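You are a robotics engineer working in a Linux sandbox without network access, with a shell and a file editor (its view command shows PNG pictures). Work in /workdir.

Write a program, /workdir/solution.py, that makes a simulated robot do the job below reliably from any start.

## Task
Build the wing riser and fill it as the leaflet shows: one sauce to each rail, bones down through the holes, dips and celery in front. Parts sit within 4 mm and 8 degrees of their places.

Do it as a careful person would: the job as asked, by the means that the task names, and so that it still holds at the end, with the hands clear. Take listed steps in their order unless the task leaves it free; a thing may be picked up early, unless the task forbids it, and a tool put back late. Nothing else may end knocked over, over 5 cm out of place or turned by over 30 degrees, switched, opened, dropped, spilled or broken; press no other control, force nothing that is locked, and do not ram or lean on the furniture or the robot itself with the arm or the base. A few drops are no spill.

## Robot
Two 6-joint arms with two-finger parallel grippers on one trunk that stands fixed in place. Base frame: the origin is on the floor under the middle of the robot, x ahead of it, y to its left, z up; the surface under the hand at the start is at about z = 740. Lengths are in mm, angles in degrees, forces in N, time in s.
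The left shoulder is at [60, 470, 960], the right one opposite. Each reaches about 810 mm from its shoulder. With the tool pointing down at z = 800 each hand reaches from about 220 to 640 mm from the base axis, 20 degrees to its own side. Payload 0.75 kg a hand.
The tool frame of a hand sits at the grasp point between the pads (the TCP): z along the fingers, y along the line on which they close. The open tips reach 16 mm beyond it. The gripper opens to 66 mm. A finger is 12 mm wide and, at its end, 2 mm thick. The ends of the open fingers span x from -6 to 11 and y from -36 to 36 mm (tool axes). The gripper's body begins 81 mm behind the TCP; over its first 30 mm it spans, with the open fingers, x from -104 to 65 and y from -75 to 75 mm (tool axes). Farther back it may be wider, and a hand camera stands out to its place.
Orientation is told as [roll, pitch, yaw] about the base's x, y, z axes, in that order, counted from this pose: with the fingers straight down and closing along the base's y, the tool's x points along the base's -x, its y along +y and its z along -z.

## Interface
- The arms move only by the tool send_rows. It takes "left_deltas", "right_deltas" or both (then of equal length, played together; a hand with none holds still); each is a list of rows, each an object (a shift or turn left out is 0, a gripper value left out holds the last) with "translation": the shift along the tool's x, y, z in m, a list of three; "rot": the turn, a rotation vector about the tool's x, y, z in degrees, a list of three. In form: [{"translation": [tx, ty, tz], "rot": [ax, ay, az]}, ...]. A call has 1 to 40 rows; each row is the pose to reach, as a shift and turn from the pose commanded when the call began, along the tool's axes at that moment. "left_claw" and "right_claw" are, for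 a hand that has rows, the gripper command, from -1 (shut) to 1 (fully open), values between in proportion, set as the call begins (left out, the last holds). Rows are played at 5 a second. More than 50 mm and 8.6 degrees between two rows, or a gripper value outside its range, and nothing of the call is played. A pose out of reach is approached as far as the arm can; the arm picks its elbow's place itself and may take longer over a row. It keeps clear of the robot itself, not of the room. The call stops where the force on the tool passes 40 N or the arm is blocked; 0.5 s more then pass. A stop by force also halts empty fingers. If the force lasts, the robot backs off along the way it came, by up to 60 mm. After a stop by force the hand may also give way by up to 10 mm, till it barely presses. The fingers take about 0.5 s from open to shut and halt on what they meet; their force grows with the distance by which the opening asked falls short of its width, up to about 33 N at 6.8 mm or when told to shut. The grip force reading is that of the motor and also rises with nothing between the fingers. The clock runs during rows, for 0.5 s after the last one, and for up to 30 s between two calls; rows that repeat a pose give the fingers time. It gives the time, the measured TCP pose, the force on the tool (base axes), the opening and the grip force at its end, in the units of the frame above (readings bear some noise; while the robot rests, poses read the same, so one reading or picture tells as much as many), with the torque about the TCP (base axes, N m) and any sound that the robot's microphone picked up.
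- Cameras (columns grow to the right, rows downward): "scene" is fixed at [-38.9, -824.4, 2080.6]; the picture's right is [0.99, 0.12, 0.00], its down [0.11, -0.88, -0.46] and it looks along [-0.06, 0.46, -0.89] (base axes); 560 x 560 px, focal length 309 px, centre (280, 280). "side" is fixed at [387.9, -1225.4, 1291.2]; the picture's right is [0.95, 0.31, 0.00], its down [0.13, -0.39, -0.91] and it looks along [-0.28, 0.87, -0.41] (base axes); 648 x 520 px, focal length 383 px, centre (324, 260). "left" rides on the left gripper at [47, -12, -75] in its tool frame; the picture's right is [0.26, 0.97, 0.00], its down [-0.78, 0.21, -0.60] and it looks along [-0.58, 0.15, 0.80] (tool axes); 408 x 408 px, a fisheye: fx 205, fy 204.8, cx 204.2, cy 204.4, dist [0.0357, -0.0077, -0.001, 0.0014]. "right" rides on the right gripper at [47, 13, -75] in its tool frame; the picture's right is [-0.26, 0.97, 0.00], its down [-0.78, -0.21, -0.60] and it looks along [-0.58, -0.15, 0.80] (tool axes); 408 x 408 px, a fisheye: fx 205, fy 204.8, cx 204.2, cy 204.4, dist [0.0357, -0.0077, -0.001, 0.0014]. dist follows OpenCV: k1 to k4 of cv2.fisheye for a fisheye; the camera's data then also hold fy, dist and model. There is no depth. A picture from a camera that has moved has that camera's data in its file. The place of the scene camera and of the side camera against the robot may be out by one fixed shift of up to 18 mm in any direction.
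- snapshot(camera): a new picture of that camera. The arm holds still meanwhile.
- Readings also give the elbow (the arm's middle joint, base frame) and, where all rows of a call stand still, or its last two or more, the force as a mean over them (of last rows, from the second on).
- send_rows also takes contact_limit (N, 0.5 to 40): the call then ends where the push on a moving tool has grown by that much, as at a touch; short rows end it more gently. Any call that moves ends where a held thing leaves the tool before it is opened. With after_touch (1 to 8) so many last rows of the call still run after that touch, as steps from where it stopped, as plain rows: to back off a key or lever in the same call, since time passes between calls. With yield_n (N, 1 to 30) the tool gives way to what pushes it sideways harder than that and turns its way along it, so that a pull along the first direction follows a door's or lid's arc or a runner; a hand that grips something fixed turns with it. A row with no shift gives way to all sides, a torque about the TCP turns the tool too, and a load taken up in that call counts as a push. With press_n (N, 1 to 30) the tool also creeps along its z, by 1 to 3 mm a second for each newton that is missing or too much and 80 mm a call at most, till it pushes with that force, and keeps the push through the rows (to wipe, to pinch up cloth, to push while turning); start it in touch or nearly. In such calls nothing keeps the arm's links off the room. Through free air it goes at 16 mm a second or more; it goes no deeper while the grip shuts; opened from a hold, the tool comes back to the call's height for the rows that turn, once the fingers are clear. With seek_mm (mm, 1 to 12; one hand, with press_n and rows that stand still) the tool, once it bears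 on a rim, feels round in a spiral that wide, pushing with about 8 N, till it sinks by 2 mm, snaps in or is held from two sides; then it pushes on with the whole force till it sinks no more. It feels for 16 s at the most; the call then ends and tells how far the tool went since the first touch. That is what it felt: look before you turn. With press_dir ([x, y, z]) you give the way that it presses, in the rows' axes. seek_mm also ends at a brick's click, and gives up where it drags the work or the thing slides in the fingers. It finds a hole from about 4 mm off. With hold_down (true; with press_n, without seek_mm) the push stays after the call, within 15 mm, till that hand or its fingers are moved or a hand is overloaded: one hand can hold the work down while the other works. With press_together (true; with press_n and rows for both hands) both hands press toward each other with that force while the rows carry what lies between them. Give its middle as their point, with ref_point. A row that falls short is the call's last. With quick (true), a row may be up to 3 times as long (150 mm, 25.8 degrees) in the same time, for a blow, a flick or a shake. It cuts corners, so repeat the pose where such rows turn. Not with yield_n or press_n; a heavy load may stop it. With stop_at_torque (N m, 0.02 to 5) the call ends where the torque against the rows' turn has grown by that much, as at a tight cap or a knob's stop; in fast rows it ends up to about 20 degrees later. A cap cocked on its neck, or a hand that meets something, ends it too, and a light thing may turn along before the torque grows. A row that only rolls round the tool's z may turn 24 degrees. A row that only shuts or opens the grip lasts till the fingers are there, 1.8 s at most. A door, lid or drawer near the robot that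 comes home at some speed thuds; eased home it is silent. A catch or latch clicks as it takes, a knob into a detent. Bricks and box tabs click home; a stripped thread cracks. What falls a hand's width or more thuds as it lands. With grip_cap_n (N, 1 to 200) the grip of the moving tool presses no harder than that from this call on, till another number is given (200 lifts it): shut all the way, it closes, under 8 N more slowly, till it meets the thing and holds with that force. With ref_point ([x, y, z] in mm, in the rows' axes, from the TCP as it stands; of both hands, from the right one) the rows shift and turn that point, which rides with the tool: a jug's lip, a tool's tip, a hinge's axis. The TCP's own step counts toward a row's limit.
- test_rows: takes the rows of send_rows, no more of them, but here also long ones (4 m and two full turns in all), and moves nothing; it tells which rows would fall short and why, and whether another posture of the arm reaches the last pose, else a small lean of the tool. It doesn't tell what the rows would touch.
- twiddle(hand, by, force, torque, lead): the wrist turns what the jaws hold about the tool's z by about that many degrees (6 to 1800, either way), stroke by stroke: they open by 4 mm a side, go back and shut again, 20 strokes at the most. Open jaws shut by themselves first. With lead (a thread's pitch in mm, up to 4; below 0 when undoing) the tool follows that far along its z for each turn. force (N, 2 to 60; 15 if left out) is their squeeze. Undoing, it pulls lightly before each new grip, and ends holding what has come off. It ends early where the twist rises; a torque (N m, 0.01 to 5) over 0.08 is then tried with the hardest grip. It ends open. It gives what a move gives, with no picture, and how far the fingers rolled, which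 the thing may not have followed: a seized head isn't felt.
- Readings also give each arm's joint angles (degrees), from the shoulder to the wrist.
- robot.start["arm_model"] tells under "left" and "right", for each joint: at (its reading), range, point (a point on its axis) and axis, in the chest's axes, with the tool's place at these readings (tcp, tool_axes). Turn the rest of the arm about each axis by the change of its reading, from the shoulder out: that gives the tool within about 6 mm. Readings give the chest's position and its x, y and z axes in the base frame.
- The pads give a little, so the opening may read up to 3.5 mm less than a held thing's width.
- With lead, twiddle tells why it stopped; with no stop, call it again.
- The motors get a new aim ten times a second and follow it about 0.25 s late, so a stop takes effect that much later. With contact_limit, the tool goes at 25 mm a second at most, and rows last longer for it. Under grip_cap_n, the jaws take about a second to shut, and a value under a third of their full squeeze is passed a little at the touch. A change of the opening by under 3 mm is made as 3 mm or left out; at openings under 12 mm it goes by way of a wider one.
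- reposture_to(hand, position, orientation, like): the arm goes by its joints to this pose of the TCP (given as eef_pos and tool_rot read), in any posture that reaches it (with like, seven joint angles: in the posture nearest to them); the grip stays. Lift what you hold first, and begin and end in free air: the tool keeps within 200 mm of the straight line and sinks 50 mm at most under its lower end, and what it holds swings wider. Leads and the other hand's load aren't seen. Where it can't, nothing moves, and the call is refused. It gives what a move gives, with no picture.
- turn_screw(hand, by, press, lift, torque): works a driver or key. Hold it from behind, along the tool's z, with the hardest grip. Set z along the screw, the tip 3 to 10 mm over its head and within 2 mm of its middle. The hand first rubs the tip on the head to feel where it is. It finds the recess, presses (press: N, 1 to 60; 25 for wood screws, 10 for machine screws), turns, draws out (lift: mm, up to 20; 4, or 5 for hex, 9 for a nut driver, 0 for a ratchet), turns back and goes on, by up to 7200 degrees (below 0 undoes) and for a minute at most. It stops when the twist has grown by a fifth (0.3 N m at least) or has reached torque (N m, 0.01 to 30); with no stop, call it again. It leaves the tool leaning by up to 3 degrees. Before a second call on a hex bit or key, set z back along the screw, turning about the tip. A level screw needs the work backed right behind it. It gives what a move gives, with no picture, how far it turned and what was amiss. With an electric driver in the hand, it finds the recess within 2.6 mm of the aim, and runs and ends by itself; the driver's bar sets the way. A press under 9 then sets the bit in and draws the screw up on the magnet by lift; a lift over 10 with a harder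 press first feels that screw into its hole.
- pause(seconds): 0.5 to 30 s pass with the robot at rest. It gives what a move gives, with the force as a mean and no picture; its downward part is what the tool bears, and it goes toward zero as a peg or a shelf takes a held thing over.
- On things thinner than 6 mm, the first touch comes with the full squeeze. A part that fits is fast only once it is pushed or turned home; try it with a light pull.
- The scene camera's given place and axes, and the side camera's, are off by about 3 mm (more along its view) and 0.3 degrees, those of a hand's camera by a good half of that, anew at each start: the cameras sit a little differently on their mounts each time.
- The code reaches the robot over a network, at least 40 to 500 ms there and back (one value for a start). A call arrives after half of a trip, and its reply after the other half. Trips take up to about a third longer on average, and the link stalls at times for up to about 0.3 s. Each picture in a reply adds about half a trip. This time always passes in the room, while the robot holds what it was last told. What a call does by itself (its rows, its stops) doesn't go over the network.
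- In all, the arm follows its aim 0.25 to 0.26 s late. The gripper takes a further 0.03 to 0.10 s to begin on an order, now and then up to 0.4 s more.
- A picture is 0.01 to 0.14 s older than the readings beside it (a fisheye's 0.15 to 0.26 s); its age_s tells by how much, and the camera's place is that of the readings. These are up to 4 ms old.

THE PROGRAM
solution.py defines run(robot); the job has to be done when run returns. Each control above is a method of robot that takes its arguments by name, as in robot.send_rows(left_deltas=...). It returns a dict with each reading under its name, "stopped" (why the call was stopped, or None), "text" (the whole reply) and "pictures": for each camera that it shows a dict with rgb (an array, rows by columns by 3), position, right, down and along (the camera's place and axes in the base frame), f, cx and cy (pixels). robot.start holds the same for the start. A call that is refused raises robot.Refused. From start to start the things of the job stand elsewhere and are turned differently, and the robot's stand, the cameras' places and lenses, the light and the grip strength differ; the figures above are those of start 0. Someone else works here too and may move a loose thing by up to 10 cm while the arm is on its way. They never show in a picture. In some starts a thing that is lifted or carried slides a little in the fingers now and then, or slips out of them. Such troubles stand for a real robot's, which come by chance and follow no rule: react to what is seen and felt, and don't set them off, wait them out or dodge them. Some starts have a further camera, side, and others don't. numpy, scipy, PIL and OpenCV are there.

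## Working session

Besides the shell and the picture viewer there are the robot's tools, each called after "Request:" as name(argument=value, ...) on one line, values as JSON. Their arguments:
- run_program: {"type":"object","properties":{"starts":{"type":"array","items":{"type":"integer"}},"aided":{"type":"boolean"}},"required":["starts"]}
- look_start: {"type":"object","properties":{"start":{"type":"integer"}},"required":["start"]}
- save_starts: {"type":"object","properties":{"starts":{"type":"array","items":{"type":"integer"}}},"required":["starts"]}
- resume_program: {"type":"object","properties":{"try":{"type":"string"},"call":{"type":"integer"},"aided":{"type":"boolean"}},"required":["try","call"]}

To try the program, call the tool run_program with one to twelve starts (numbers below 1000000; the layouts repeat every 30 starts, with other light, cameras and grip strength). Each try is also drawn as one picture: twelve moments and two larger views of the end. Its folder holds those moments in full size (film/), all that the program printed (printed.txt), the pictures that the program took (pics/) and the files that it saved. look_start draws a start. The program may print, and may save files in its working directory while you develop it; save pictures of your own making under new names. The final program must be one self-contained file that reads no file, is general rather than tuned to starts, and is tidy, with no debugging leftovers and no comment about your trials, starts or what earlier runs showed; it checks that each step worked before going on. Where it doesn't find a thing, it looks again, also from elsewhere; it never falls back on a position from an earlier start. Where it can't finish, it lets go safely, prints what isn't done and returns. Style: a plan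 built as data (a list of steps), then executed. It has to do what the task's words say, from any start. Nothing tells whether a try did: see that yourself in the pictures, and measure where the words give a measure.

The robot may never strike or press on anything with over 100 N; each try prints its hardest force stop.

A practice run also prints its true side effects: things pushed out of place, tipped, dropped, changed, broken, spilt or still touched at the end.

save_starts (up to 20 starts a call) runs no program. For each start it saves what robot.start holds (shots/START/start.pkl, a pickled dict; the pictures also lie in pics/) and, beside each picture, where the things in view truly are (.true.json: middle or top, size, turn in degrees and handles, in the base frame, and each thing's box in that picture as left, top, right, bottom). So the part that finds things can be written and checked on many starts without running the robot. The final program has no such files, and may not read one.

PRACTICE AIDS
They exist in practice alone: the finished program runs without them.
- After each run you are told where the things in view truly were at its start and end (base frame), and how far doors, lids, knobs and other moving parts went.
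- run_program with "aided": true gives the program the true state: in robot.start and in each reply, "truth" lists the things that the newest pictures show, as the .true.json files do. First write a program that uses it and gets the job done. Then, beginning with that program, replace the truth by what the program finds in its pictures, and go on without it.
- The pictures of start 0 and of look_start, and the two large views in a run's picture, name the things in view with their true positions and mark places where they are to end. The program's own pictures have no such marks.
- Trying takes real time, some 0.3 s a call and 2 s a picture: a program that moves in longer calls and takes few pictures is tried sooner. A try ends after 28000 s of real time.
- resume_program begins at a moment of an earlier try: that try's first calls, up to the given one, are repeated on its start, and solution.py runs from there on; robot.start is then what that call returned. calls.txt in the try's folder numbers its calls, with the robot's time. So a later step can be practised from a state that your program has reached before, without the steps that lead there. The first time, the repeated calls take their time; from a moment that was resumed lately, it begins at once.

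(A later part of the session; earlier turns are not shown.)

Request:
run_program(starts=[165,166,154,175,176,152,155,157,158,169,170,174], aided=true)

```text
start 165: the program ran to its end; ended at 1900 s after 1231 calls; force stops 0; side effects: none; picture: runs/029_start165/film.png
truly, at the start (base frame, mm): wing riser board middle [522.0, 117.0, 752.0], turned -89.0 degrees; drip pan middle [472.0, 367.0, 752.0], turned -89.0 degrees; stepped side middle [474.0, 526.0, 802.0], turned -89.0 degrees; stepped side middle [475.0, 482.0, 802.0], turned -89.0 degrees; wing rail middle [576.0, 415.0, 757.0], turned -89.0 degrees; buffalo chicken lollipop middle [557.0, -141.0, 760.0], turned -89.0 degrees; buffalo chicken lollipop middle [658.0, -199.0, 760.0], turned -89.0 degrees; buffalo chicken lollipop middle [456.0, -83.0, 760.0], turned -89.0 degrees; wing rail middle [632.0, 416.0, 757.0], turned -89.0 degrees; barbecue chicken lollipop middle [656.0, -79.0, 760.0], turned -89.0 degrees; barbecue chicken lollipop middle [457.0, -143.0, 760.0], turned -89.0 degrees; barbecue chicken lollipop middle [558.0, -201.0, 760.0], turned -89.0 degrees; wing rail middle [688.0, 417.0, 757.0], turned -89.0 degrees; lemon chicken lollipop middle [458.0, -203.0, 760.0], turned -89.0 degrees; lemon chicken lollipop middle [556.0, -81.0, 760.0], turned -89.0 degrees; lemon chicken lollipop middle [657.0, -139.0, 760.0], turned -89.0 degrees
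truly, at the end (base frame, mm): wing riser board middle [523.0, 117.0, 752.0], turned -89.0 degrees; drip pan middle [562.0, 117.0, 768.0], turned 91.0 degrees; stepped side middle [565.0, 20.0, 806.0], turned -89.0 degrees; stepped side middle [561.0, 216.0, 806.0], turned -89.0 degrees; wing rail middle [516.0, 116.0, 815.0], turned 91.0 degrees; buffalo chicken lollipop middle [517.0, 115.0, 817.0], turned -177.0 degrees; buffalo chicken lollipop middle [516.0, 174.0, 817.0], turned 3.0 degrees; buffalo chicken lollipop middle [517.0, 59.0, 817.0], turned -81.0 degrees; wing rail middle [564.0, 118.0, 835.0], turned -89.0 degrees; barbecue chicken lollipop middle [562.0, 176.0, 837.0], turned 5.0 degrees; barbecue chicken lollipop middle [565.0, 60.0, 837.0], turned -69.0 degrees; barbecue chicken lollipop middle [564.0, 118.0, 837.0], turned 138.0 degrees; wing rail middle [610.0, 119.0, 855.0], turned -89.0 degrees; lemon chicken lollipop middle [611.0, 62.0, 857.0], turned -67.0 degrees; lemon chicken lollipop middle [610.0, 120.0, 857.0], turned 125.0 degrees; lemon chicken lollipop middle [609.0, 177.0, 857.0], turned 107.0 degrees
The wing riser is built and filled.
c1231 p444 t1900 cpu225 ['20:the board is not where it was']

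start 166: the program ran to its end; ended at 1840 s after 1289 calls; force stops 0; side effects: none; picture: runs/029_start166/film.png
truly, at the start (base frame, mm): wing riser board middle [532.0, 116.0, 752.0], turned -90.0 degrees; drip pan middle [468.0, 370.0, 752.0], turned -91.0 degrees; stepped side middle [475.0, 529.0, 802.0], turned -91.0 degrees; stepped side middle [474.0, 485.0, 802.0], turned -91.0 degrees; wing rail middle [574.0, 415.0, 757.0], turned -91.0 degrees; buffalo chicken lollipop middle [550.0, -149.0, 760.0], turned -94.0 degrees; buffalo chicken lollipop middle [646.0, -216.0, 760.0], turned -94.0 degrees; buffalo chicken lollipop middle [454.0, -83.0, 760.0], turned -94.0 degrees; wing rail middle [630.0, 414.0, 757.0], turned -91.0 degrees; barbecue chicken lollipop middle [654.0, -96.0, 760.0], turned -94.0 degrees; barbecue chicken lollipop middle [450.0, -142.0, 760.0], turned -94.0 degrees; barbecue chicken lollipop middle [546.0, -209.0, 760.0], turned -94.0 degrees; wing rail middle [686.0, 413.0, 757.0], turned -91.0 degrees; lemon chicken lollipop middle [446.0, -202.0, 760.0], turned -94.0 degrees; lemon chicken lollipop middle [554.0, -89.0, 760.0], turned -94.0 degrees; lemon chicken lollipop middle [650.0, -156.0, 760.0], turned -94.0 degrees
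truly, at the end (base frame, mm): wing riser board middle [533.0, 114.0, 752.0], turned -90.0 degrees; drip pan middle [573.0, 113.0, 768.0], turned 91.0 degrees; stepped side middle [573.0, 16.0, 806.0], turned -90.0 degrees; stepped side middle [573.0, 212.0, 806.0], turned -90.0 degrees; wing rail middle [528.0, 114.0, 815.0], turned -90.0 degrees; buffalo chicken lollipop middle [528.0, 114.0, 817.0], turned -19.0 degrees; buffalo chicken lollipop middle [528.0, 171.0, 817.0], turned 59.0 degrees; buffalo chicken lollipop middle [527.0, 55.0, 817.0], turned 158.0 degrees; wing rail middle [573.0, 114.0, 835.0], turned -90.0 degrees; barbecue chicken lollipop middle [573.0, 173.0, 837.0], turned 170.0 degrees; barbecue chicken lollipop middle [573.0, 56.0, 837.0], turned -46.0 degrees; barbecue chicken lollipop middle [573.0, 114.0, 837.0], turned 158.0 degrees; wing rail middle [619.0, 114.0, 855.0], turned -90.0 degrees; lemon chicken lollipop middle [619.0, 56.0, 857.0], turned -48.0 degrees; lemon chicken lollipop middle [621.0, 116.0, 857.0], turned 162.0 degrees; lemon chicken lollipop middle [620.0, 174.0, 857.0], turned 152.0 degrees
Stopped: no hand can bring the celery to its place.
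Not done: celery.
c1289 p461 t1840 cpu345 ['19:no hand can bring the celery to its place', '19:no hand can bring the celery to its place', '19:no hand can bring the celery to its place', '19:no hand can bring the celery to its place', '19:no hand can bring the celery to its place', '19:no hand can bring the celery to its place', '19:no hand can bring the celery to its place']

start 154: the program ran to its end; ended at 440 s after 318 calls; force stops 0; side effects: wings pan on the floor; picture: runs/029_start154/film.png
truly, at the start (base frame, mm): wing riser board middle [502.0, 3.0, 752.0], turned -179.0 degrees; drip pan middle [415.0, 268.0, 752.0], turned -90.0 degrees; stepped side middle [419.0, 427.0, 802.0], turned -90.0 degrees; stepped side middle [419.0, 383.0, 802.0], turned -90.0 degrees; wing rail middle [520.0, 315.0, 757.0], turned -90.0 degrees; buffalo chicken lollipop middle [506.0, -249.0, 760.0], turned -90.0 degrees; buffalo chicken lollipop middle [606.0, -308.0, 760.0], turned -90.0 degrees; buffalo chicken lollipop middle [405.0, -190.0, 760.0], turned -90.0 degrees; wing rail middle [576.0, 315.0, 757.0], turned -90.0 degrees; barbecue chicken lollipop middle [605.0, -188.0, 760.0], turned -90.0 degrees; barbecue chicken lollipop middle [406.0, -249.0, 760.0], turned -90.0 degrees; barbecue chicken lollipop middle [506.0, -309.0, 760.0], turned -90.0 degrees; wing rail middle [632.0, 315.0, 757.0], turned -90.0 degrees; lemon chicken lollipop middle [406.0, -309.0, 760.0], turned -90.0 degrees; lemon chicken lollipop middle [505.0, -189.0, 760.0], turned -90.0 degrees; lemon chicken lollipop middle [606.0, -248.0, 760.0], turned -90.0 degrees
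truly, at the end (base frame, mm): wing riser board middle [531.0, -36.0, 752.0], turned -178.0 degrees; drip pan middle [368.0, 372.0, 8.0], turned -107.0 degrees; stepped side middle [419.0, 427.0, 802.0], turned -90.0 degrees; stepped side middle [419.0, 383.0, 802.0], turned -90.0 degrees; wing rail middle [520.0, 315.0, 757.0], turned -90.0 degrees; buffalo chicken lollipop middle [506.0, -251.0, 760.0], turned -89.0 degrees; buffalo chicken lollipop middle [606.0, -309.0, 760.0], turned -89.0 degrees; buffalo chicken lollipop middle [405.0, -192.0, 760.0], turned -89.0 degrees; wing rail middle [576.0, 315.0, 757.0], turned -90.0 degrees; barbecue chicken lollipop middle [605.0, -189.0, 760.0], turned -89.0 degrees; barbecue chicken lollipop middle [406.0, -251.0, 760.0], turned -89.0 degrees; barbecue chicken lollipop middle [503.0, -311.0, 760.0], turned -90.0 degrees; wing rail middle [632.0, 315.0, 757.0], turned -90.0 degrees; lemon chicken lollipop middle [406.0, -311.0, 760.0], turned -89.0 degrees; lemon chicken lollipop middle [505.0, -190.0, 760.0], turned -89.0 degrees; lemon chicken lollipop middle [606.0, -249.0, 760.0], turned -89.0 degrees
Stopped: the pan is not where it was.
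Not done: pan, side, side, rail, rail, rail, yellow lollipop, yellow lollipop, yellow lollipop, brown lollipop, brown lollipop, brown lollipop, red lollipop, red lollipop, red lollipop, pale cup, red cup, green cup, celery, celery.
c318 p95 t440 cpu67 ["0:the pan can't be lined up", '0:the right arm was stopped: stopped in row 2 (left hand): the held thin', '0:no hand can bring the pan to its place', '0:the pan is not where it was', '0:the pan is not where it was', '0:the pan is not where it was', '0:the fingers miss the pan']

start 175: the program ran to its end; ended at 2011 s after 1196 calls; force stops 0; side effects: none; picture: runs/029_start175/film.png
truly, at the start (base frame, mm): wing riser board middle [509.0, 31.0, 752.0], turned -91.0 degrees; drip pan middle [465.0, 318.0, 752.0], turned -90.0 degrees; stepped side middle [469.0, 477.0, 802.0], turned -90.0 degrees; stepped side middle [469.0, 433.0, 802.0], turned -90.0 degrees; wing rail middle [570.0, 365.0, 757.0], turned -90.0 degrees; buffalo chicken lollipop middle [556.0, -225.0, 760.0], turned -87.0 degrees; buffalo chicken lollipop middle [659.0, -279.0, 760.0], turned -87.0 degrees; buffalo chicken lollipop middle [452.0, -171.0, 760.0], turned -87.0 degrees; wing rail middle [626.0, 365.0, 757.0], turned -90.0 degrees; barbecue chicken lollipop middle [652.0, -159.0, 760.0], turned -87.0 degrees; barbecue chicken lollipop middle [456.0, -231.0, 760.0], turned -87.0 degrees; barbecue chicken lollipop middle [559.0, -285.0, 760.0], turned -87.0 degrees; wing rail middle [682.0, 365.0, 757.0], turned -90.0 degrees; lemon chicken lollipop middle [459.0, -291.0, 760.0], turned -87.0 degrees; lemon chicken lollipop middle [552.0, -165.0, 760.0], turned -87.0 degrees; lemon chicken lollipop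 middle [655.0, -219.0, 760.0], turned -87.0 degrees
truly, at the end (base frame, mm): wing riser board middle [510.0, 31.0, 752.0], turned -91.0 degrees; drip pan middle [549.0, 29.0, 768.0], turned 89.0 degrees; stepped side middle [551.0, 127.0, 806.0], turned -91.0 degrees; stepped side middle [548.0, -68.0, 806.0], turned -91.0 degrees; wing rail middle [503.0, 31.0, 815.0], turned 89.0 degrees; buffalo chicken lollipop middle [502.0, 31.0, 817.0], turned -78.0 degrees; buffalo chicken lollipop middle [504.0, 89.0, 817.0], turned -36.0 degrees; buffalo chicken lollipop middle [502.0, -27.0, 817.0], turned -89.0 degrees; wing rail middle [550.0, 29.0, 835.0], turned -91.0 degrees; barbecue chicken lollipop middle [550.0, 87.0, 837.0], turned -1.0 degrees; barbecue chicken lollipop middle [549.0, -30.0, 837.0], turned -91.0 degrees; barbecue chicken lollipop middle [550.0, 29.0, 837.0], turned -77.0 degrees; wing rail middle [595.0, 28.0, 855.0], turned -91.0 degrees; lemon chicken lollipop middle [595.0, -30.0, 857.0], turned -88.0 degrees; lemon chicken lollipop middle [595.0, 27.0, 857.0], turned 111.0 degrees; lemon chicken lollipop middle [596.0, 86.0, 857.0], turned -30.0 degrees
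The wing riser is built and filled.
c1196 p441 t2011 cpu180 ['15:the pale cup is not where it was', '20:the board is not where it was']

start 176: the program ran to its end; ended at 1983 s after 1163 calls; force stops 0; side effects: none; picture: runs/029_start176/film.png
truly, at the start (base frame, mm): wing riser board middle [504.0, 103.0, 752.0], turned -89.0 degrees; drip pan middle [410.0, 369.0, 752.0], turned -90.0 degrees; stepped side middle [414.0, 528.0, 802.0], turned -90.0 degrees; stepped side middle [414.0, 484.0, 802.0], turned -90.0 degrees; wing rail middle [515.0, 416.0, 757.0], turned -90.0 degrees; buffalo chicken lollipop middle [503.0, -174.0, 760.0], turned -94.0 degrees; buffalo chicken lollipop middle [599.0, -241.0, 760.0], turned -94.0 degrees; buffalo chicken lollipop middle [408.0, -106.0, 760.0], turned -94.0 degrees; wing rail middle [571.0, 416.0, 757.0], turned -90.0 degrees; barbecue chicken lollipop middle [607.0, -121.0, 760.0], turned -94.0 degrees; barbecue chicken lollipop middle [403.0, -166.0, 760.0], turned -94.0 degrees; barbecue chicken lollipop middle [499.0, -233.0, 760.0], turned -94.0 degrees; wing rail middle [627.0, 416.0, 757.0], turned -90.0 degrees; lemon chicken lollipop middle [399.0, -226.0, 760.0], turned -94.0 degrees; lemon chicken lollipop middle [508.0, -114.0, 760.0], turned -94.0 degrees; lemon chicken lollipop middle [603.0, -181.0, 760.0], turned -94.0 degrees
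truly, at the end (base frame, mm): wing riser board middle [503.0, 103.0, 752.0], turned -89.0 degrees; drip pan middle [544.0, 103.0, 768.0], turned 91.0 degrees; stepped side middle [545.0, 6.0, 806.0], turned -89.0 degrees; stepped side middle [542.0, 202.0, 806.0], turned -89.0 degrees; wing rail middle [497.0, 103.0, 815.0], turned 92.0 degrees; buffalo chicken lollipop middle [497.0, 103.0, 817.0], turned -177.0 degrees; buffalo chicken lollipop middle [496.0, 161.0, 817.0], turned 1.0 degrees; buffalo chicken lollipop middle [499.0, 46.0, 817.0], turned -88.0 degrees; wing rail middle [544.0, 103.0, 835.0], turned 91.0 degrees; barbecue chicken lollipop middle [543.0, 162.0, 837.0], turned 3.0 degrees; barbecue chicken lollipop middle [545.0, 45.0, 837.0], turned -71.0 degrees; barbecue chicken lollipop middle [544.0, 103.0, 837.0], turned 142.0 degrees; wing rail middle [590.0, 104.0, 855.0], turned -89.0 degrees; lemon chicken lollipop middle [591.0, 46.0, 857.0], turned -72.0 degrees; lemon chicken lollipop middle [591.0, 104.0, 857.0], turned -72.0 degrees; lemon chicken lollipop middle [591.0, 163.0, 857.0], turned -84.0 degrees
The wing riser is built and filled.
c1163 p429 t1983 cpu221 ['20:the board is not where it was']

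start 152: the program ran to its end; ended at 1639 s after 1132 calls; force stops 0; side effects: none; picture: runs/029_start152/film.png
truly, at the start (base frame, mm): wing riser board middle [502.0, 53.0, 752.0], turned -91.0 degrees; drip pan middle [415.0, 318.0, 752.0], turned -90.0 degrees; stepped side middle [419.0, 477.0, 802.0], turned -90.0 degrees; stepped side middle [419.0, 433.0, 802.0], turned -90.0 degrees; wing rail middle [520.0, 365.0, 757.0], turned -90.0 degrees; buffalo chicken lollipop middle [496.0, -206.0, 760.0], turned -92.0 degrees; buffalo chicken lollipop middle [594.0, -269.0, 760.0], turned -92.0 degrees; buffalo chicken lollipop middle [398.0, -143.0, 760.0], turned -92.0 degrees; wing rail middle [576.0, 365.0, 757.0], turned -90.0 degrees; barbecue chicken lollipop middle [598.0, -149.0, 760.0], turned -92.0 degrees; barbecue chicken lollipop middle [396.0, -202.0, 760.0], turned -92.0 degrees; barbecue chicken lollipop middle [494.0, -265.0, 760.0], turned -92.0 degrees; wing rail middle [632.0, 365.0, 757.0], turned -90.0 degrees; lemon chicken lollipop middle [394.0, -262.0, 760.0], turned -92.0 degrees; lemon chicken lollipop middle [498.0, -145.0, 760.0], turned -92.0 degrees; lemon chicken lollipop middle [596.0, -209.0, 760.0], turned -92.0 degrees
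truly, at the end (base frame, mm): wing riser board middle [502.0, 53.0, 752.0], turned -91.0 degrees; drip pan middle [543.0, 54.0, 768.0], turned 89.0 degrees; stepped side middle [541.0, -45.0, 806.0], turned -91.0 degrees; stepped side middle [544.0, 151.0, 806.0], turned -91.0 degrees; wing rail middle [496.0, 53.0, 815.0], turned 89.0 degrees; buffalo chicken lollipop middle [497.0, 54.0, 817.0], turned -79.0 degrees; buffalo chicken lollipop middle [497.0, 111.0, 817.0], turned 175.0 degrees; buffalo chicken lollipop middle [496.0, -5.0, 817.0], turned -76.0 degrees; wing rail middle [542.0, 52.0, 835.0], turned -91.0 degrees; barbecue chicken lollipop middle [541.0, 109.0, 837.0], turned 6.0 degrees; barbecue chicken lollipop middle [541.0, -6.0, 837.0], turned -89.0 degrees; barbecue chicken lollipop middle [542.0, 52.0, 837.0], turned -83.0 degrees; wing rail middle [588.0, 52.0, 855.0], turned -90.0 degrees; lemon chicken lollipop middle [587.0, -6.0, 857.0], turned -80.0 degrees; lemon chicken lollipop middle [588.0, 52.0, 857.0], turned 121.0 degrees; lemon chicken lollipop middle [589.0, 111.0, 857.0], turned 121.0 degrees
The wing riser is built and filled.
c1132 p406 t1639 cpu186 ['0:the left arm was stopped: stopped in row 8 (left hand): the held thing', '20:the board is not where it was']

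start 155: the program ran to its end; ended at 1700 s after 1461 calls; force stops 0; side effects: none; picture: runs/029_start155/film.png
truly, at the start (base frame, mm): wing riser board middle [512.0, 10.0, 752.0], turned -90.0 degrees; drip pan middle [415.0, 268.0, 752.0], turned -90.0 degrees; stepped side middle [419.0, 427.0, 802.0], turned -90.0 degrees; stepped side middle [419.0, 383.0, 802.0], turned -90.0 degrees; wing rail middle [520.0, 315.0, 757.0], turned -90.0 degrees; buffalo chicken lollipop middle [501.0, -263.0, 760.0], turned -85.0 degrees; buffalo chicken lollipop middle [605.0, -314.0, 760.0], turned -85.0 degrees; buffalo chicken lollipop middle [396.0, -211.0, 760.0], turned -85.0 degrees; wing rail middle [576.0, 315.0, 757.0], turned -90.0 degrees; barbecue chicken lollipop middle [596.0, -195.0, 760.0], turned -85.0 degrees; barbecue chicken lollipop middle [401.0, -270.0, 760.0], turned -85.0 degrees; barbecue chicken lollipop middle [505.0, -322.0, 760.0], turned -85.0 degrees; wing rail middle [632.0, 315.0, 757.0], turned -90.0 degrees; lemon chicken lollipop middle [406.0, -330.0, 760.0], turned -85.0 degrees; lemon chicken lollipop middle [496.0, -202.0, 760.0], turned -85.0 degrees; lemon chicken lollipop middle [600.0, -254.0, 760.0], turned -85.0 degrees
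truly, at the end (base frame, mm): wing riser board middle [512.0, 11.0, 752.0], turned -90.0 degrees; drip pan middle [553.0, 13.0, 768.0], turned 90.0 degrees; stepped side middle [552.0, -87.0, 806.0], turned -90.0 degrees; stepped side middle [551.0, 109.0, 806.0], turned -90.0 degrees; wing rail middle [506.0, 10.0, 815.0], turned 90.0 degrees; buffalo chicken lollipop middle [508.0, 10.0, 817.0], turned -80.0 degrees; buffalo chicken lollipop middle [506.0, 68.0, 817.0], turned 174.0 degrees; buffalo chicken lollipop middle [506.0, -49.0, 817.0], turned -93.0 degrees; wing rail middle [551.0, 10.0, 835.0], turned -90.0 degrees; barbecue chicken lollipop middle [551.0, 67.0, 837.0], turned 156.0 degrees; barbecue chicken lollipop middle [552.0, -48.0, 837.0], turned -91.0 degrees; barbecue chicken lollipop middle [550.0, 10.0, 837.0], turned -75.0 degrees; wing rail middle [597.0, 12.0, 855.0], turned -90.0 degrees; lemon chicken lollipop middle [597.0, -46.0, 857.0], turned -90.0 degrees; lemon chicken lollipop middle [598.0, 12.0, 857.0], turned -86.0 degrees; lemon chicken lollipop middle [598.0, 70.0, 857.0], turned 131.0 degrees
The wing riser is built and filled.
c1461 p622 t1700 cpu215 ["8:the yellow lollipop doesn't go into its place", "8:the yellow lollipop doesn't go into its place", '20:the board is not where it was']

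start 157: the program ran to its end; ended at 1465 s after 1184 calls; force stops 0; side effects: none; picture: runs/029_start157/film.png
truly, at the start (base frame, mm): wing riser board middle [512.0, 10.0, 752.0], turned -90.0 degrees; drip pan middle [411.0, 277.0, 752.0], turned -93.0 degrees; stepped side middle [423.0, 436.0, 802.0], turned -93.0 degrees; stepped side middle [421.0, 392.0, 802.0], turned -93.0 degrees; wing rail middle [518.0, 319.0, 757.0], turned -93.0 degrees; buffalo chicken lollipop middle [497.0, -240.0, 760.0], turned -88.0 degrees; buffalo chicken lollipop middle [599.0, -297.0, 760.0], turned -88.0 degrees; buffalo chicken lollipop middle [395.0, -183.0, 760.0], turned -88.0 degrees; wing rail middle [574.0, 316.0, 757.0], turned -93.0 degrees; barbecue chicken lollipop middle [595.0, -177.0, 760.0], turned -88.0 degrees; barbecue chicken lollipop middle [397.0, -243.0, 760.0], turned -88.0 degrees; barbecue chicken lollipop middle [499.0, -299.0, 760.0], turned -88.0 degrees; wing rail middle [630.0, 313.0, 757.0], turned -93.0 degrees; lemon chicken lollipop middle [399.0, -303.0, 760.0], turned -88.0 degrees; lemon chicken lollipop middle [495.0, -180.0, 760.0], turned -88.0 degrees; lemon chicken lollipop middle [597.0, -236.0, 760.0], turned -88.0 degrees
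truly, at the end (base frame, mm): wing riser board middle [511.0, 11.0, 752.0], turned -90.0 degrees; drip pan middle [552.0, 9.0, 768.0], turned 90.0 degrees; stepped side middle [551.0, -87.0, 806.0], turned -90.0 degrees; stepped side middle [550.0, 109.0, 806.0], turned -90.0 degrees; wing rail middle [505.0, 11.0, 815.0], turned -90.0 degrees; buffalo chicken lollipop middle [505.0, 11.0, 817.0], turned -87.0 degrees; buffalo chicken lollipop middle [505.0, 69.0, 817.0], turned 170.0 degrees; buffalo chicken lollipop middle [506.0, -47.0, 817.0], turned -96.0 degrees; wing rail middle [551.0, 10.0, 835.0], turned -89.0 degrees; barbecue chicken lollipop middle [550.0, 68.0, 837.0], turned -13.0 degrees; barbecue chicken lollipop middle [552.0, -47.0, 837.0], turned -89.0 degrees; barbecue chicken lollipop middle [551.0, 12.0, 837.0], turned -74.0 degrees; wing rail middle [596.0, 10.0, 855.0], turned -89.0 degrees; lemon chicken lollipop middle [597.0, -46.0, 857.0], turned -86.0 degrees; lemon chicken lollipop middle [596.0, 11.0, 857.0], turned -91.0 degrees; lemon chicken lollipop middle [596.0, 68.0, 857.0], turned 136.0 degrees
The wing riser is built and filled.
c1184 p460 t1465 cpu178 ["0:the pan doesn't go into its place", '20:the board is not where it was']

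start 158: the program ran to its end; ended at 1187 s after 960 calls; force stops 0; side effects: none; picture: runs/029_start158/film.png
truly, at the start (base frame, mm): wing riser board middle [503.0, 13.0, 752.0], turned -88.0 degrees; drip pan middle [415.0, 268.0, 752.0], turned -90.0 degrees; stepped side middle [419.0, 427.0, 802.0], turned -90.0 degrees; stepped side middle [419.0, 383.0, 802.0], turned -90.0 degrees; wing rail middle [520.0, 315.0, 757.0], turned -90.0 degrees; buffalo chicken lollipop middle [510.0, -243.0, 760.0], turned -91.0 degrees; buffalo chicken lollipop middle [609.0, -305.0, 760.0], turned -91.0 degrees; buffalo chicken lollipop middle [411.0, -182.0, 760.0], turned -91.0 degrees; wing rail middle [576.0, 315.0, 757.0], turned -90.0 degrees; barbecue chicken lollipop middle [611.0, -185.0, 760.0], turned -91.0 degrees; barbecue chicken lollipop middle [410.0, -241.0, 760.0], turned -91.0 degrees; barbecue chicken lollipop middle [509.0, -303.0, 760.0], turned -91.0 degrees; wing rail middle [632.0, 315.0, 757.0], turned -90.0 degrees; lemon chicken lollipop middle [409.0, -301.0, 760.0], turned -91.0 degrees; lemon chicken lollipop middle [511.0, -183.0, 760.0], turned -91.0 degrees; lemon chicken lollipop middle [610.0, -245.0, 760.0], turned -91.0 degrees
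truly, at the end (base frame, mm): wing riser board middle [502.0, 13.0, 752.0], turned -88.0 degrees; drip pan middle [543.0, 14.0, 768.0], turned 92.0 degrees; stepped side middle [545.0, -84.0, 806.0], turned -88.0 degrees; stepped side middle [539.0, 113.0, 806.0], turned -88.0 degrees; wing rail middle [496.0, 12.0, 815.0], turned 92.0 degrees; buffalo chicken lollipop middle [496.0, 12.0, 817.0], turned -86.0 degrees; buffalo chicken lollipop middle [495.0, 70.0, 817.0], turned -5.0 degrees; buffalo chicken lollipop middle [498.0, -45.0, 817.0], turned -88.0 degrees; wing rail middle [542.0, 14.0, 835.0], turned -88.0 degrees; barbecue chicken lollipop middle [540.0, 72.0, 837.0], turned 140.0 degrees; barbecue chicken lollipop middle [544.0, -44.0, 837.0], turned -88.0 degrees; barbecue chicken lollipop middle [542.0, 14.0, 837.0], turned -86.0 degrees; wing rail middle [588.0, 16.0, 855.0], turned -88.0 degrees; lemon chicken lollipop middle [589.0, -40.0, 857.0], turned -91.0 degrees; lemon chicken lollipop middle [588.0, 16.0, 857.0], turned -84.0 degrees; lemon chicken lollipop middle [586.0, 74.0, 857.0], turned -38.0 degrees
Stopped: the fingers miss the pale cup.
Not done: pale cup, red cup, green cup, celery, celery.
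c960 p346 t1187 cpu151 ['15:the pale cup is not where it was', '15:the pale cup is not where it was', '15:the right arm was stopped: stopped in row 2 (right hand): the held thi', '15:the pale cup is not where it was', '15:the pale cup is not where it was', '15:the fingers miss the pale cup', '15:the fingers miss the pale cup']

start 169: the program ran to its end; ended at 1451 s after 1081 calls; force stops 0; side effects: none; picture: runs/029_start169/film.png
truly, at the start (base frame, mm): wing riser board middle [473.0, 46.0, 752.0], turned -89.0 degrees; drip pan middle [415.0, 318.0, 752.0], turned -90.0 degrees; stepped side middle [419.0, 477.0, 802.0], turned -90.0 degrees; stepped side middle [419.0, 433.0, 802.0], turned -90.0 degrees; wing rail middle [520.0, 365.0, 757.0], turned -90.0 degrees; buffalo chicken lollipop middle [493.0, -205.0, 760.0], turned -90.0 degrees; buffalo chicken lollipop middle [594.0, -264.0, 760.0], turned -90.0 degrees; buffalo chicken lollipop middle [393.0, -146.0, 760.0], turned -90.0 degrees; wing rail middle [576.0, 365.0, 757.0], turned -90.0 degrees; barbecue chicken lollipop middle [593.0, -144.0, 760.0], turned -90.0 degrees; barbecue chicken lollipop middle [393.0, -206.0, 760.0], turned -90.0 degrees; barbecue chicken lollipop middle [494.0, -265.0, 760.0], turned -90.0 degrees; wing rail middle [632.0, 365.0, 757.0], turned -90.0 degrees; lemon chicken lollipop middle [394.0, -266.0, 760.0], turned -90.0 degrees; lemon chicken lollipop middle [493.0, -145.0, 760.0], turned -90.0 degrees; lemon chicken lollipop middle [593.0, -204.0, 760.0], turned -90.0 degrees
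truly, at the end (base frame, mm): wing riser board middle [473.0, 46.0, 752.0], turned -89.0 degrees; drip pan middle [513.0, 47.0, 768.0], turned 91.0 degrees; stepped side middle [514.0, -51.0, 806.0], turned -89.0 degrees; stepped side middle [512.0, 145.0, 806.0], turned -89.0 degrees; wing rail middle [468.0, 46.0, 815.0], turned 91.0 degrees; buffalo chicken lollipop middle [468.0, 46.0, 817.0], turned -79.0 degrees; buffalo chicken lollipop middle [467.0, 104.0, 817.0], turned 174.0 degrees; buffalo chicken lollipop middle [469.0, -12.0, 817.0], turned -87.0 degrees; wing rail middle [514.0, 47.0, 835.0], turned -89.0 degrees; barbecue chicken lollipop middle [514.0, 105.0, 837.0], turned -10.0 degrees; barbecue chicken lollipop middle [514.0, -9.0, 837.0], turned -88.0 degrees; barbecue chicken lollipop middle [514.0, 47.0, 837.0], turned -78.0 degrees; wing rail middle [560.0, 47.0, 855.0], turned -89.0 degrees; lemon chicken lollipop middle [561.0, -11.0, 857.0], turned -89.0 degrees; lemon chicken lollipop middle [560.0, 48.0, 857.0], turned -85.0 degrees; lemon chicken lollipop middle [559.0, 105.0, 857.0], turned 100.0 degrees
The wing riser is built and filled.
c1081 p392 t1451 cpu178 ['20:the board is not where it was']

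start 170: the program ran to its end; ended at 1562 s after 1304 calls; force stops 0; side effects: none; picture: runs/029_start170/film.png
truly, at the start (base frame, mm): wing riser board middle [492.0, -11.0, 752.0], turned -93.0 degrees; drip pan middle [415.0, 268.0, 752.0], turned -90.0 degrees; stepped side middle [419.0, 427.0, 802.0], turned -90.0 degrees; stepped side middle [419.0, 383.0, 802.0], turned -90.0 degrees; wing rail middle [520.0, 315.0, 757.0], turned -90.0 degrees; buffalo chicken lollipop middle [498.0, -283.0, 760.0], turned -89.0 degrees; buffalo chicken lollipop middle [599.0, -341.0, 760.0], turned -89.0 degrees; buffalo chicken lollipop middle [397.0, -224.0, 760.0], turned -89.0 degrees; wing rail middle [576.0, 315.0, 757.0], turned -90.0 degrees; barbecue chicken lollipop middle [597.0, -221.0, 760.0], turned -89.0 degrees; barbecue chicken lollipop middle [398.0, -284.0, 760.0], turned -89.0 degrees; barbecue chicken lollipop middle [498.0, -342.0, 760.0], turned -89.0 degrees; wing rail middle [632.0, 315.0, 757.0], turned -90.0 degrees; lemon chicken lollipop middle [398.0, -344.0, 760.0], turned -89.0 degrees; lemon chicken lollipop middle [496.0, -222.0, 760.0], turned -89.0 degrees; lemon chicken lollipop middle [597.0, -281.0, 760.0], turned -89.0 degrees
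truly, at the end (base frame, mm): wing riser board middle [492.0, -10.0, 752.0], turned -93.0 degrees; drip pan middle [533.0, -13.0, 768.0], turned 87.0 degrees; stepped side middle [527.0, -110.0, 806.0], turned -93.0 degrees; stepped side middle [536.0, 86.0, 806.0], turned -93.0 degrees; wing rail middle [487.0, -9.0, 815.0], turned -93.0 degrees; buffalo chicken lollipop middle [487.0, -10.0, 817.0], turned -93.0 degrees; buffalo chicken lollipop middle [489.0, 49.0, 817.0], turned -8.0 degrees; buffalo chicken lollipop middle [484.0, -67.0, 817.0], turned -90.0 degrees; wing rail middle [532.0, -13.0, 835.0], turned -93.0 degrees; barbecue chicken lollipop middle [535.0, 45.0, 837.0], turned 134.0 degrees; barbecue chicken lollipop middle [530.0, -71.0, 837.0], turned -91.0 degrees; barbecue chicken lollipop middle [532.0, -13.0, 837.0], turned -90.0 degrees; wing rail middle [577.0, -15.0, 855.0], turned -92.0 degrees; lemon chicken lollipop middle [575.0, -72.0, 857.0], turned -90.0 degrees; lemon chicken lollipop middle [577.0, -15.0, 857.0], turned -92.0 degrees; lemon chicken lollipop middle [579.0, 42.0, 857.0], turned 167.0 degrees
The wing riser is built and filled.
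c1304 p509 t1562 cpu211 ["0:the pan doesn't go into its place", '19:the right arm was stopped: stopped in row 4 (right hand): the held thi', '19:no hand can bring the celery to its place', '19:no hand can bring the celery to its place', '20:the board is not where it was']

start 174: the program ran to its end; ended at 2167 s after 1329 calls; force stops 0; side effects: none; picture: runs/029_start174/film.png
truly, at the start (base frame, mm): wing riser board middle [493.0, 5.0, 752.0], turned -94.0 degrees; drip pan middle [415.0, 268.0, 752.0], turned -90.0 degrees; stepped side middle [419.0, 427.0, 802.0], turned -90.0 degrees; stepped side middle [419.0, 383.0, 802.0], turned -90.0 degrees; wing rail middle [520.0, 315.0, 757.0], turned -90.0 degrees; buffalo chicken lollipop middle [513.0, -256.0, 760.0], turned -92.0 degrees; buffalo chicken lollipop middle [611.0, -319.0, 760.0], turned -92.0 degrees; buffalo chicken lollipop middle [415.0, -193.0, 760.0], turned -92.0 degrees; wing rail middle [576.0, 315.0, 757.0], turned -90.0 degrees; barbecue chicken lollipop middle [615.0, -200.0, 760.0], turned -92.0 degrees; barbecue chicken lollipop middle [413.0, -253.0, 760.0], turned -92.0 degrees; barbecue chicken lollipop middle [511.0, -316.0, 760.0], turned -92.0 degrees; wing rail middle [632.0, 315.0, 757.0], turned -90.0 degrees; lemon chicken lollipop middle [411.0, -313.0, 760.0], turned -92.0 degrees; lemon chicken lollipop middle [515.0, -196.0, 760.0], turned -92.0 degrees; lemon chicken lollipop middle [613.0, -259.0, 760.0], turned -92.0 degrees
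truly, at the end (base frame, mm): wing riser board middle [493.0, 5.0, 752.0], turned -94.0 degrees; drip pan middle [533.0, 8.0, 770.0], turned 85.0 degrees; stepped side middle [539.0, 100.0, 806.0], turned -94.0 degrees; stepped side middle [526.0, -95.0, 806.0], turned -94.0 degrees; wing rail middle [486.0, 5.0, 815.0], turned 87.0 degrees; buffalo chicken lollipop middle [486.0, 6.0, 817.0], turned -79.0 degrees; buffalo chicken lollipop middle [490.0, 63.0, 817.0], turned 167.0 degrees; buffalo chicken lollipop middle [483.0, -52.0, 817.0], turned -93.0 degrees; wing rail middle [531.0, 2.0, 835.0], turned -94.0 degrees; barbecue chicken lollipop middle [536.0, 60.0, 837.0], turned -4.0 degrees; barbecue chicken lollipop middle [528.0, -56.0, 837.0], turned -92.0 degrees; barbecue chicken lollipop middle [530.0, 2.0, 837.0], turned -84.0 degrees; wing rail middle [579.0, -1.0, 855.0], turned -94.0 degrees; lemon chicken lollipop middle [576.0, -59.0, 857.0], turned -94.0 degrees; lemon chicken lollipop middle [579.0, -1.0, 857.0], turned -94.0 degrees; lemon chicken lollipop middle [584.0, 58.0, 857.0], turned -59.0 degrees
The wing riser is built and filled.
c1329 p482 t2166 cpu203 ['0:the left arm was stopped: stopped in row 8 (left hand): the held thing', "0:the pan doesn't sit in its place", '0:no hand can bring the pan to its place', "0:the pan doesn't sit in its place", '20:the board is not where it was']
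```

```bash
cd /workdir; ls; ls runs | tail -20; wc -l src/*; cat dev/mk.sh; cat dev/dbg.py
```

```text
dev
pics
runs
shots
solution.py
src
start0
026_start16
027_start121
027_start126
027_start129
027_start132
027_start137
027_start16
028_start16
029_start152
029_start154
029_start155
029_start157
029_start158
029_start165
029_start166
029_start169
029_start170
029_start174
029_start175
029_start176
   156 src/a_geometry.py
   291 src/b_shapes.py
   223 src/c_vision.py
   216 src/d_world.py
    95 src/e_kinds.py
   265 src/f_planner.py
   167 src/g_rig.py
   152 src/h_cell.py
   223 src/i_worker.py
   304 src/j_finder.py
   306 src/k_job.py
  2398 total
#!/bin/bash
# mk.sh [experiment.py ...] : solution.py = src + experiment
cd /workdir; cat src/[a-z]_*.py > solution.py; for f in "$@"; do cat dev/$f >> solution.py; done; python3 -m py_compile solution.py && rm -rf __pycache__
import pickle,time,sys
np.set_printoptions(precision=1,suppress=True,linewidth=170)
class Proxy:
    def __init__(s,r): s.r=r; s.calls=0; s.truth={}; s.Refused=r.Refused; s.start=r.start; s.pics=0
    def __getattr__(s,n):
        f=getattr(s.r,n)
        def g(**k):
            s.calls+=1; out=f(**k)
            if 'truth' in out: s.truth=out['truth']
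            if n=='snapshot': s.pics+=1
            if out.get('stopped'): log('  STOP',s.calls,out['stopped'])
            odd=[l for l in out.get('text','').split('\n') if l and 'joints allow' not in l and not l.startswith(('time','left_','right_','chest','every row','picture','camera')) and n!='snapshot']
            if odd and not out.get('stopped'): log('  TEXT',s.calls,n,' | '.join(odd)[:200])
            return out
        return g
DUMP=[]
_observe=World.observe
def observe(self,hand,picture,thing,*a,**k):
    before=inverse(self.camera(hand))@self.where(thing)
    m,ok=_observe(self,hand,picture,thing,*a,**k)
    d=DUMP[picture.idx]; d['res'].append((0,str(thing),ok,m.seen,m.edges,m.inside,m.misfit,m.twist,before))
    record(self,hand,d)
    return m,ok
_picture=Rig.picture
def picture(self,hand):
    p=_picture(self,hand); W=self.world
    DUMP.append(dict(hand=hand,jpg=cv2.imencode('.png',p.rgb)[1],width=W.widths[hand],mount=W.mount(hand),res=[],call=ROBOT.calls,grey=self.greys[hand],lens=(p.focal,p.centre,p.dist),joints=dict(W.joints),truth=ROBOT.truth))
    p.idx=len(DUMP)-1; record(W,hand,DUMP[-1]); return p
Rig.picture=picture
def record(self,hand,d):
    d['things']=[(t.kind,t.colour,inverse(self.camera(hand))@self.where(t)) for t in self.things]; d['camera']=self.camera(hand)
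    d['other']=(self.widths[OTHER[hand]],inverse(self.camera(hand))@self.tool(OTHER[hand]))
World.observe=observe
GREYS={}
def dump():
    for d in DUMP: d['id']=None
    pickle.dump(DUMP,open('dump.pkl','wb')); pickle.dump(STATES,open('states.pkl','wb'))
COL={'lemon':'yellow','barbecue':'brown','buffalo':'red'}
def tlist(t): return t['things'] if isinstance(t,dict) else t
def vs_truth(W,thing):
    T=[t for t in tlist(ROBOT.truth) if {'lollipop':'lolli'}.get(thing.kind,thing.kind) in t['name']]
    if not T: return ''
    P=W.where(thing); c=apply(P,{'side':(0,0,58.5),'rail':(0,0,5),'pan':(0,0,8),'lollipop':(0,0,-22.8),'board':(0,0,-8)}.get(thing.kind,(0,0,0)))
    t=min(T,key=lambda t:np.linalg.norm(t['centre']-c))
    return 'est-true %s tilt %.1f/%s yaw %.1f/%s'%(c-t['centre'],angle(P[:3,2],Z),t['tilt'],bearing(P[:3,0])-90,t['yaw'])
LOGF=None
def log(*a):
    global LOGF
    LOGF=LOGF or open('log.txt','w',buffering=1); print(*a,file=LOGF)
STATES=[]
def snap(job,tag):
    W=job.world; ix=lambda n:(W.things.index(n) if n in W.things else None) if isinstance(n,Thing) else n
    STATES.append(dict(tag=tag,call=ROBOT.calls,mounts=W.mounts,joints=dict(W.joints),errors={h:e.copy() for h,e in W.errors.items()},cov=W.covariance.astype(np.float64).copy(),widths=dict(W.widths),back=job.back,states=[t.states for t in W.things],extra=[(t.views,t.grip and tuple(t.grip),t.origin) for t in W.things],greys=job.greys,missing=[(t.kind,t.colour,t.states,t.hunches,t.origin) for t in job.missing],fixtures=[at for _,at in job.fixtures],misses=[t.misses for t in W.things],found=[t.found for t in W.things],
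      things=[(t.kind,t.colour,ix(t.parent),t.local.copy(),tuple(t.step) if t.step else None) for t in W.things],todo=[tuple(s) for s in getattr(job,'todo',[])],command=dict(job.command),way=dict(job.way),bias={h:b.copy() for h,b in job.bias.items()}))
def at(job): return 'c%d p%d t%.0f'%(ROBOT.calls,len(DUMP),job.reply['time'])
def wrap_method(cls,name,before=None,after=None):
    f=getattr(cls,name)
    def g(self,*a,**k):
        if before: before(self,*a,**k)
        r=f(self,*a,**k)
        if after: after(self,r,*a,**k)
        return r
    setattr(cls,name,g)
LAST={}
def lean(W,thing,grip): return angle((W.where(thing)@grip.pose)[:3,2],-Z)
wrap_method(Job,'best_way',after=lambda s,r,*a,**k:LAST.update(cost=r.cost))
wrap_method(Job,'carry_out',lambda s,step:(snap(s,'step'),log('#%d %s cpu%.0f STEP %d %s %s'%(len(STATES)-1,at(s),time.process_time(),20-len(s.todo),step.kind,step.colour))))
wrap_method(Job,'pick_up',lambda s,h,t,g:log('  %s pick %s cost %.1f lean %.0f at %s w%.1f'%(at(s),h[0],LAST['cost'],lean(s.world,t,g),g.pose[:3,3],g.width)))
wrap_method(Job,'hand_over',lambda s,h,t,g,m:(snap(s,'over'),log('  #%d %s over cost %.1f at %s'%(len(STATES)-1,at(s),LAST['cost'],g.pose[:3,3]))))
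wrap_method(Job,'take',after=lambda s,r,h,t,g:log('    %s took w%.1f f%.1f local %s'%(at(s),s.world.widths[h],s.reply[h+'_finger_force'],twist_of(t.local@g.pose))))
def put(s,h,t,p,turn):
    snap(s,'put'); LAST.update(seat=lambda:p.seat()@turn,hand=h,thing=t); log('  #%d %s put %s cost %.1f tilt %.0f'%(len(STATES)-1,at(s),h[0],LAST['cost'],angle(turn[:3,2],Z)))
def state(s,tag):
    W=s.world; t=LAST['thing']; h=LAST['hand']; seat=LAST['seat'](); d=twist_of(inverse(seat)@W.where(t))
    log('    %s %s off %s rot %s w%.1f F%s'%(at(s),tag,W.where(t)[:3,3]-seat[:3,3],d[:3],W.widths[h],np.round(s.reply[h+'_ft_force'])))
wrap_method(Job,'put_down',put,lambda s,*a:(state(s,'free'),LAST.pop('thing')))
wrap_method(Job,'run_in',after=lambda s,*a:LAST.update(tag='over'))
wrap_method(Job,'feel_down',after=lambda s,*a:LAST.update(tag='FELT'))
wrap_method(Job,'follow',after=lambda s,r,h,g,pace=0,free=1:pace==4 and LAST.update(tag='FELT'))
wrap_method(Job,'run_on',after=lambda s,*a:LAST.update(tag='DOWN'))
wrap_method(Job,'check_hold',after=lambda s,r,h,*b,watcher=None,**k:(r.count(s.world.held(h))<1+bool(watcher) and log('    %s hold seen %d of %d'%(at(s),r.count(s.world.held(h)),1+bool(watcher))),LAST.get('tag') and 'thing' in LAST and state(s,LAST.pop('tag')+' w'*bool(watcher))))
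wrap_method(Job,'pinch',after=lambda s,r,h,t,g:(log('  %s pinched at %s off %s w%.1f F%s'%(at(s),t[:3,3],(s.world.tool(h)-t)[:3,3],s.world.widths[h],s.reply[h+'_ft_force'])),s.picture(h)))
wrap_method(Job,'find_trays',after=lambda s,r:log('  trays',{k:twist_of(p).round(1)[2:5].tolist() for k,p in s.trays.items()}))
wrap_method(Job,'recover',lambda s,t:(snap(s,'trouble'),log('  #%d %s TROUBLE %s'%(len(STATES)-1,at(s),t)),TROUBLES.append('%d:%s'%(20-len(s.todo),str(t)[:70]))))
wrap_method(Job,'search',lambda s,v,a:(snap(s,'search'),LAST.update(cpu=time.process_time(),n=len(s.world.things))),after=lambda s,r,v,a:log('  #%d %s searched %.0fs %s missing %s'%(len(STATES)-1,at(s),time.process_time()-LAST['cpu'],[(str(t),twist_of(t.local).round().tolist()) for t in s.world.things[LAST['n']:]] if a and len(s.world.things)-LAST['n']<3 else '',[str(t) for t in s.missing] if len(s.missing)<6 else len(s.missing))))
wrap_method(Job,'inspect',after=lambda s,r:log('  %s inspected'%at(s),[str(t) for t in r],'; '.join('%s v%d %.1f %.1f %.0f'%(t.kind[:3],t.views,*miss(t,s.world.where(t),s.seat(t.step))) for t in s.world.things if t.step)))
wrap_method(Job,'let_go',lambda s,h,g:log('    %s let go at w%.1f %s F%s'%(at(s),s.world.widths[h],s.world.tool(h)[:3,3],s.reply[h+'_ft_force'])))
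wrap_method(Job,'catch_up',after=lambda s,r,h,p,t:r and log('    %s caught up %s'%(at(s),t)))
_compare=World.compare
def compare(self,hand,picture,thing,extra=0.0):
    r=_compare(self,hand,picture,thing,extra)
    if sys._getframe(1).f_code.co_name=='inspect': DUMP[picture.idx].setdefault('votes',[]).append((str(thing),*r[0][2:]))
    return r
World.compare=compare
wrap_method(Job,'__init__',after=lambda s,*a:LAST.update(job=s))
TROUBLES=[]
_run=run
def run(robot):
    global ROBOT
    import traceback
    ROBOT=Proxy(robot)
    try: _run(ROBOT)
    except Exception as e: log(traceback.format_exc()); print('CRASH',repr(e))
    job=LAST['job']; print(at(job),'cpu%.0f'%time.process_time(),TROUBLES[:8]); snap(job,'end'); dump()
```

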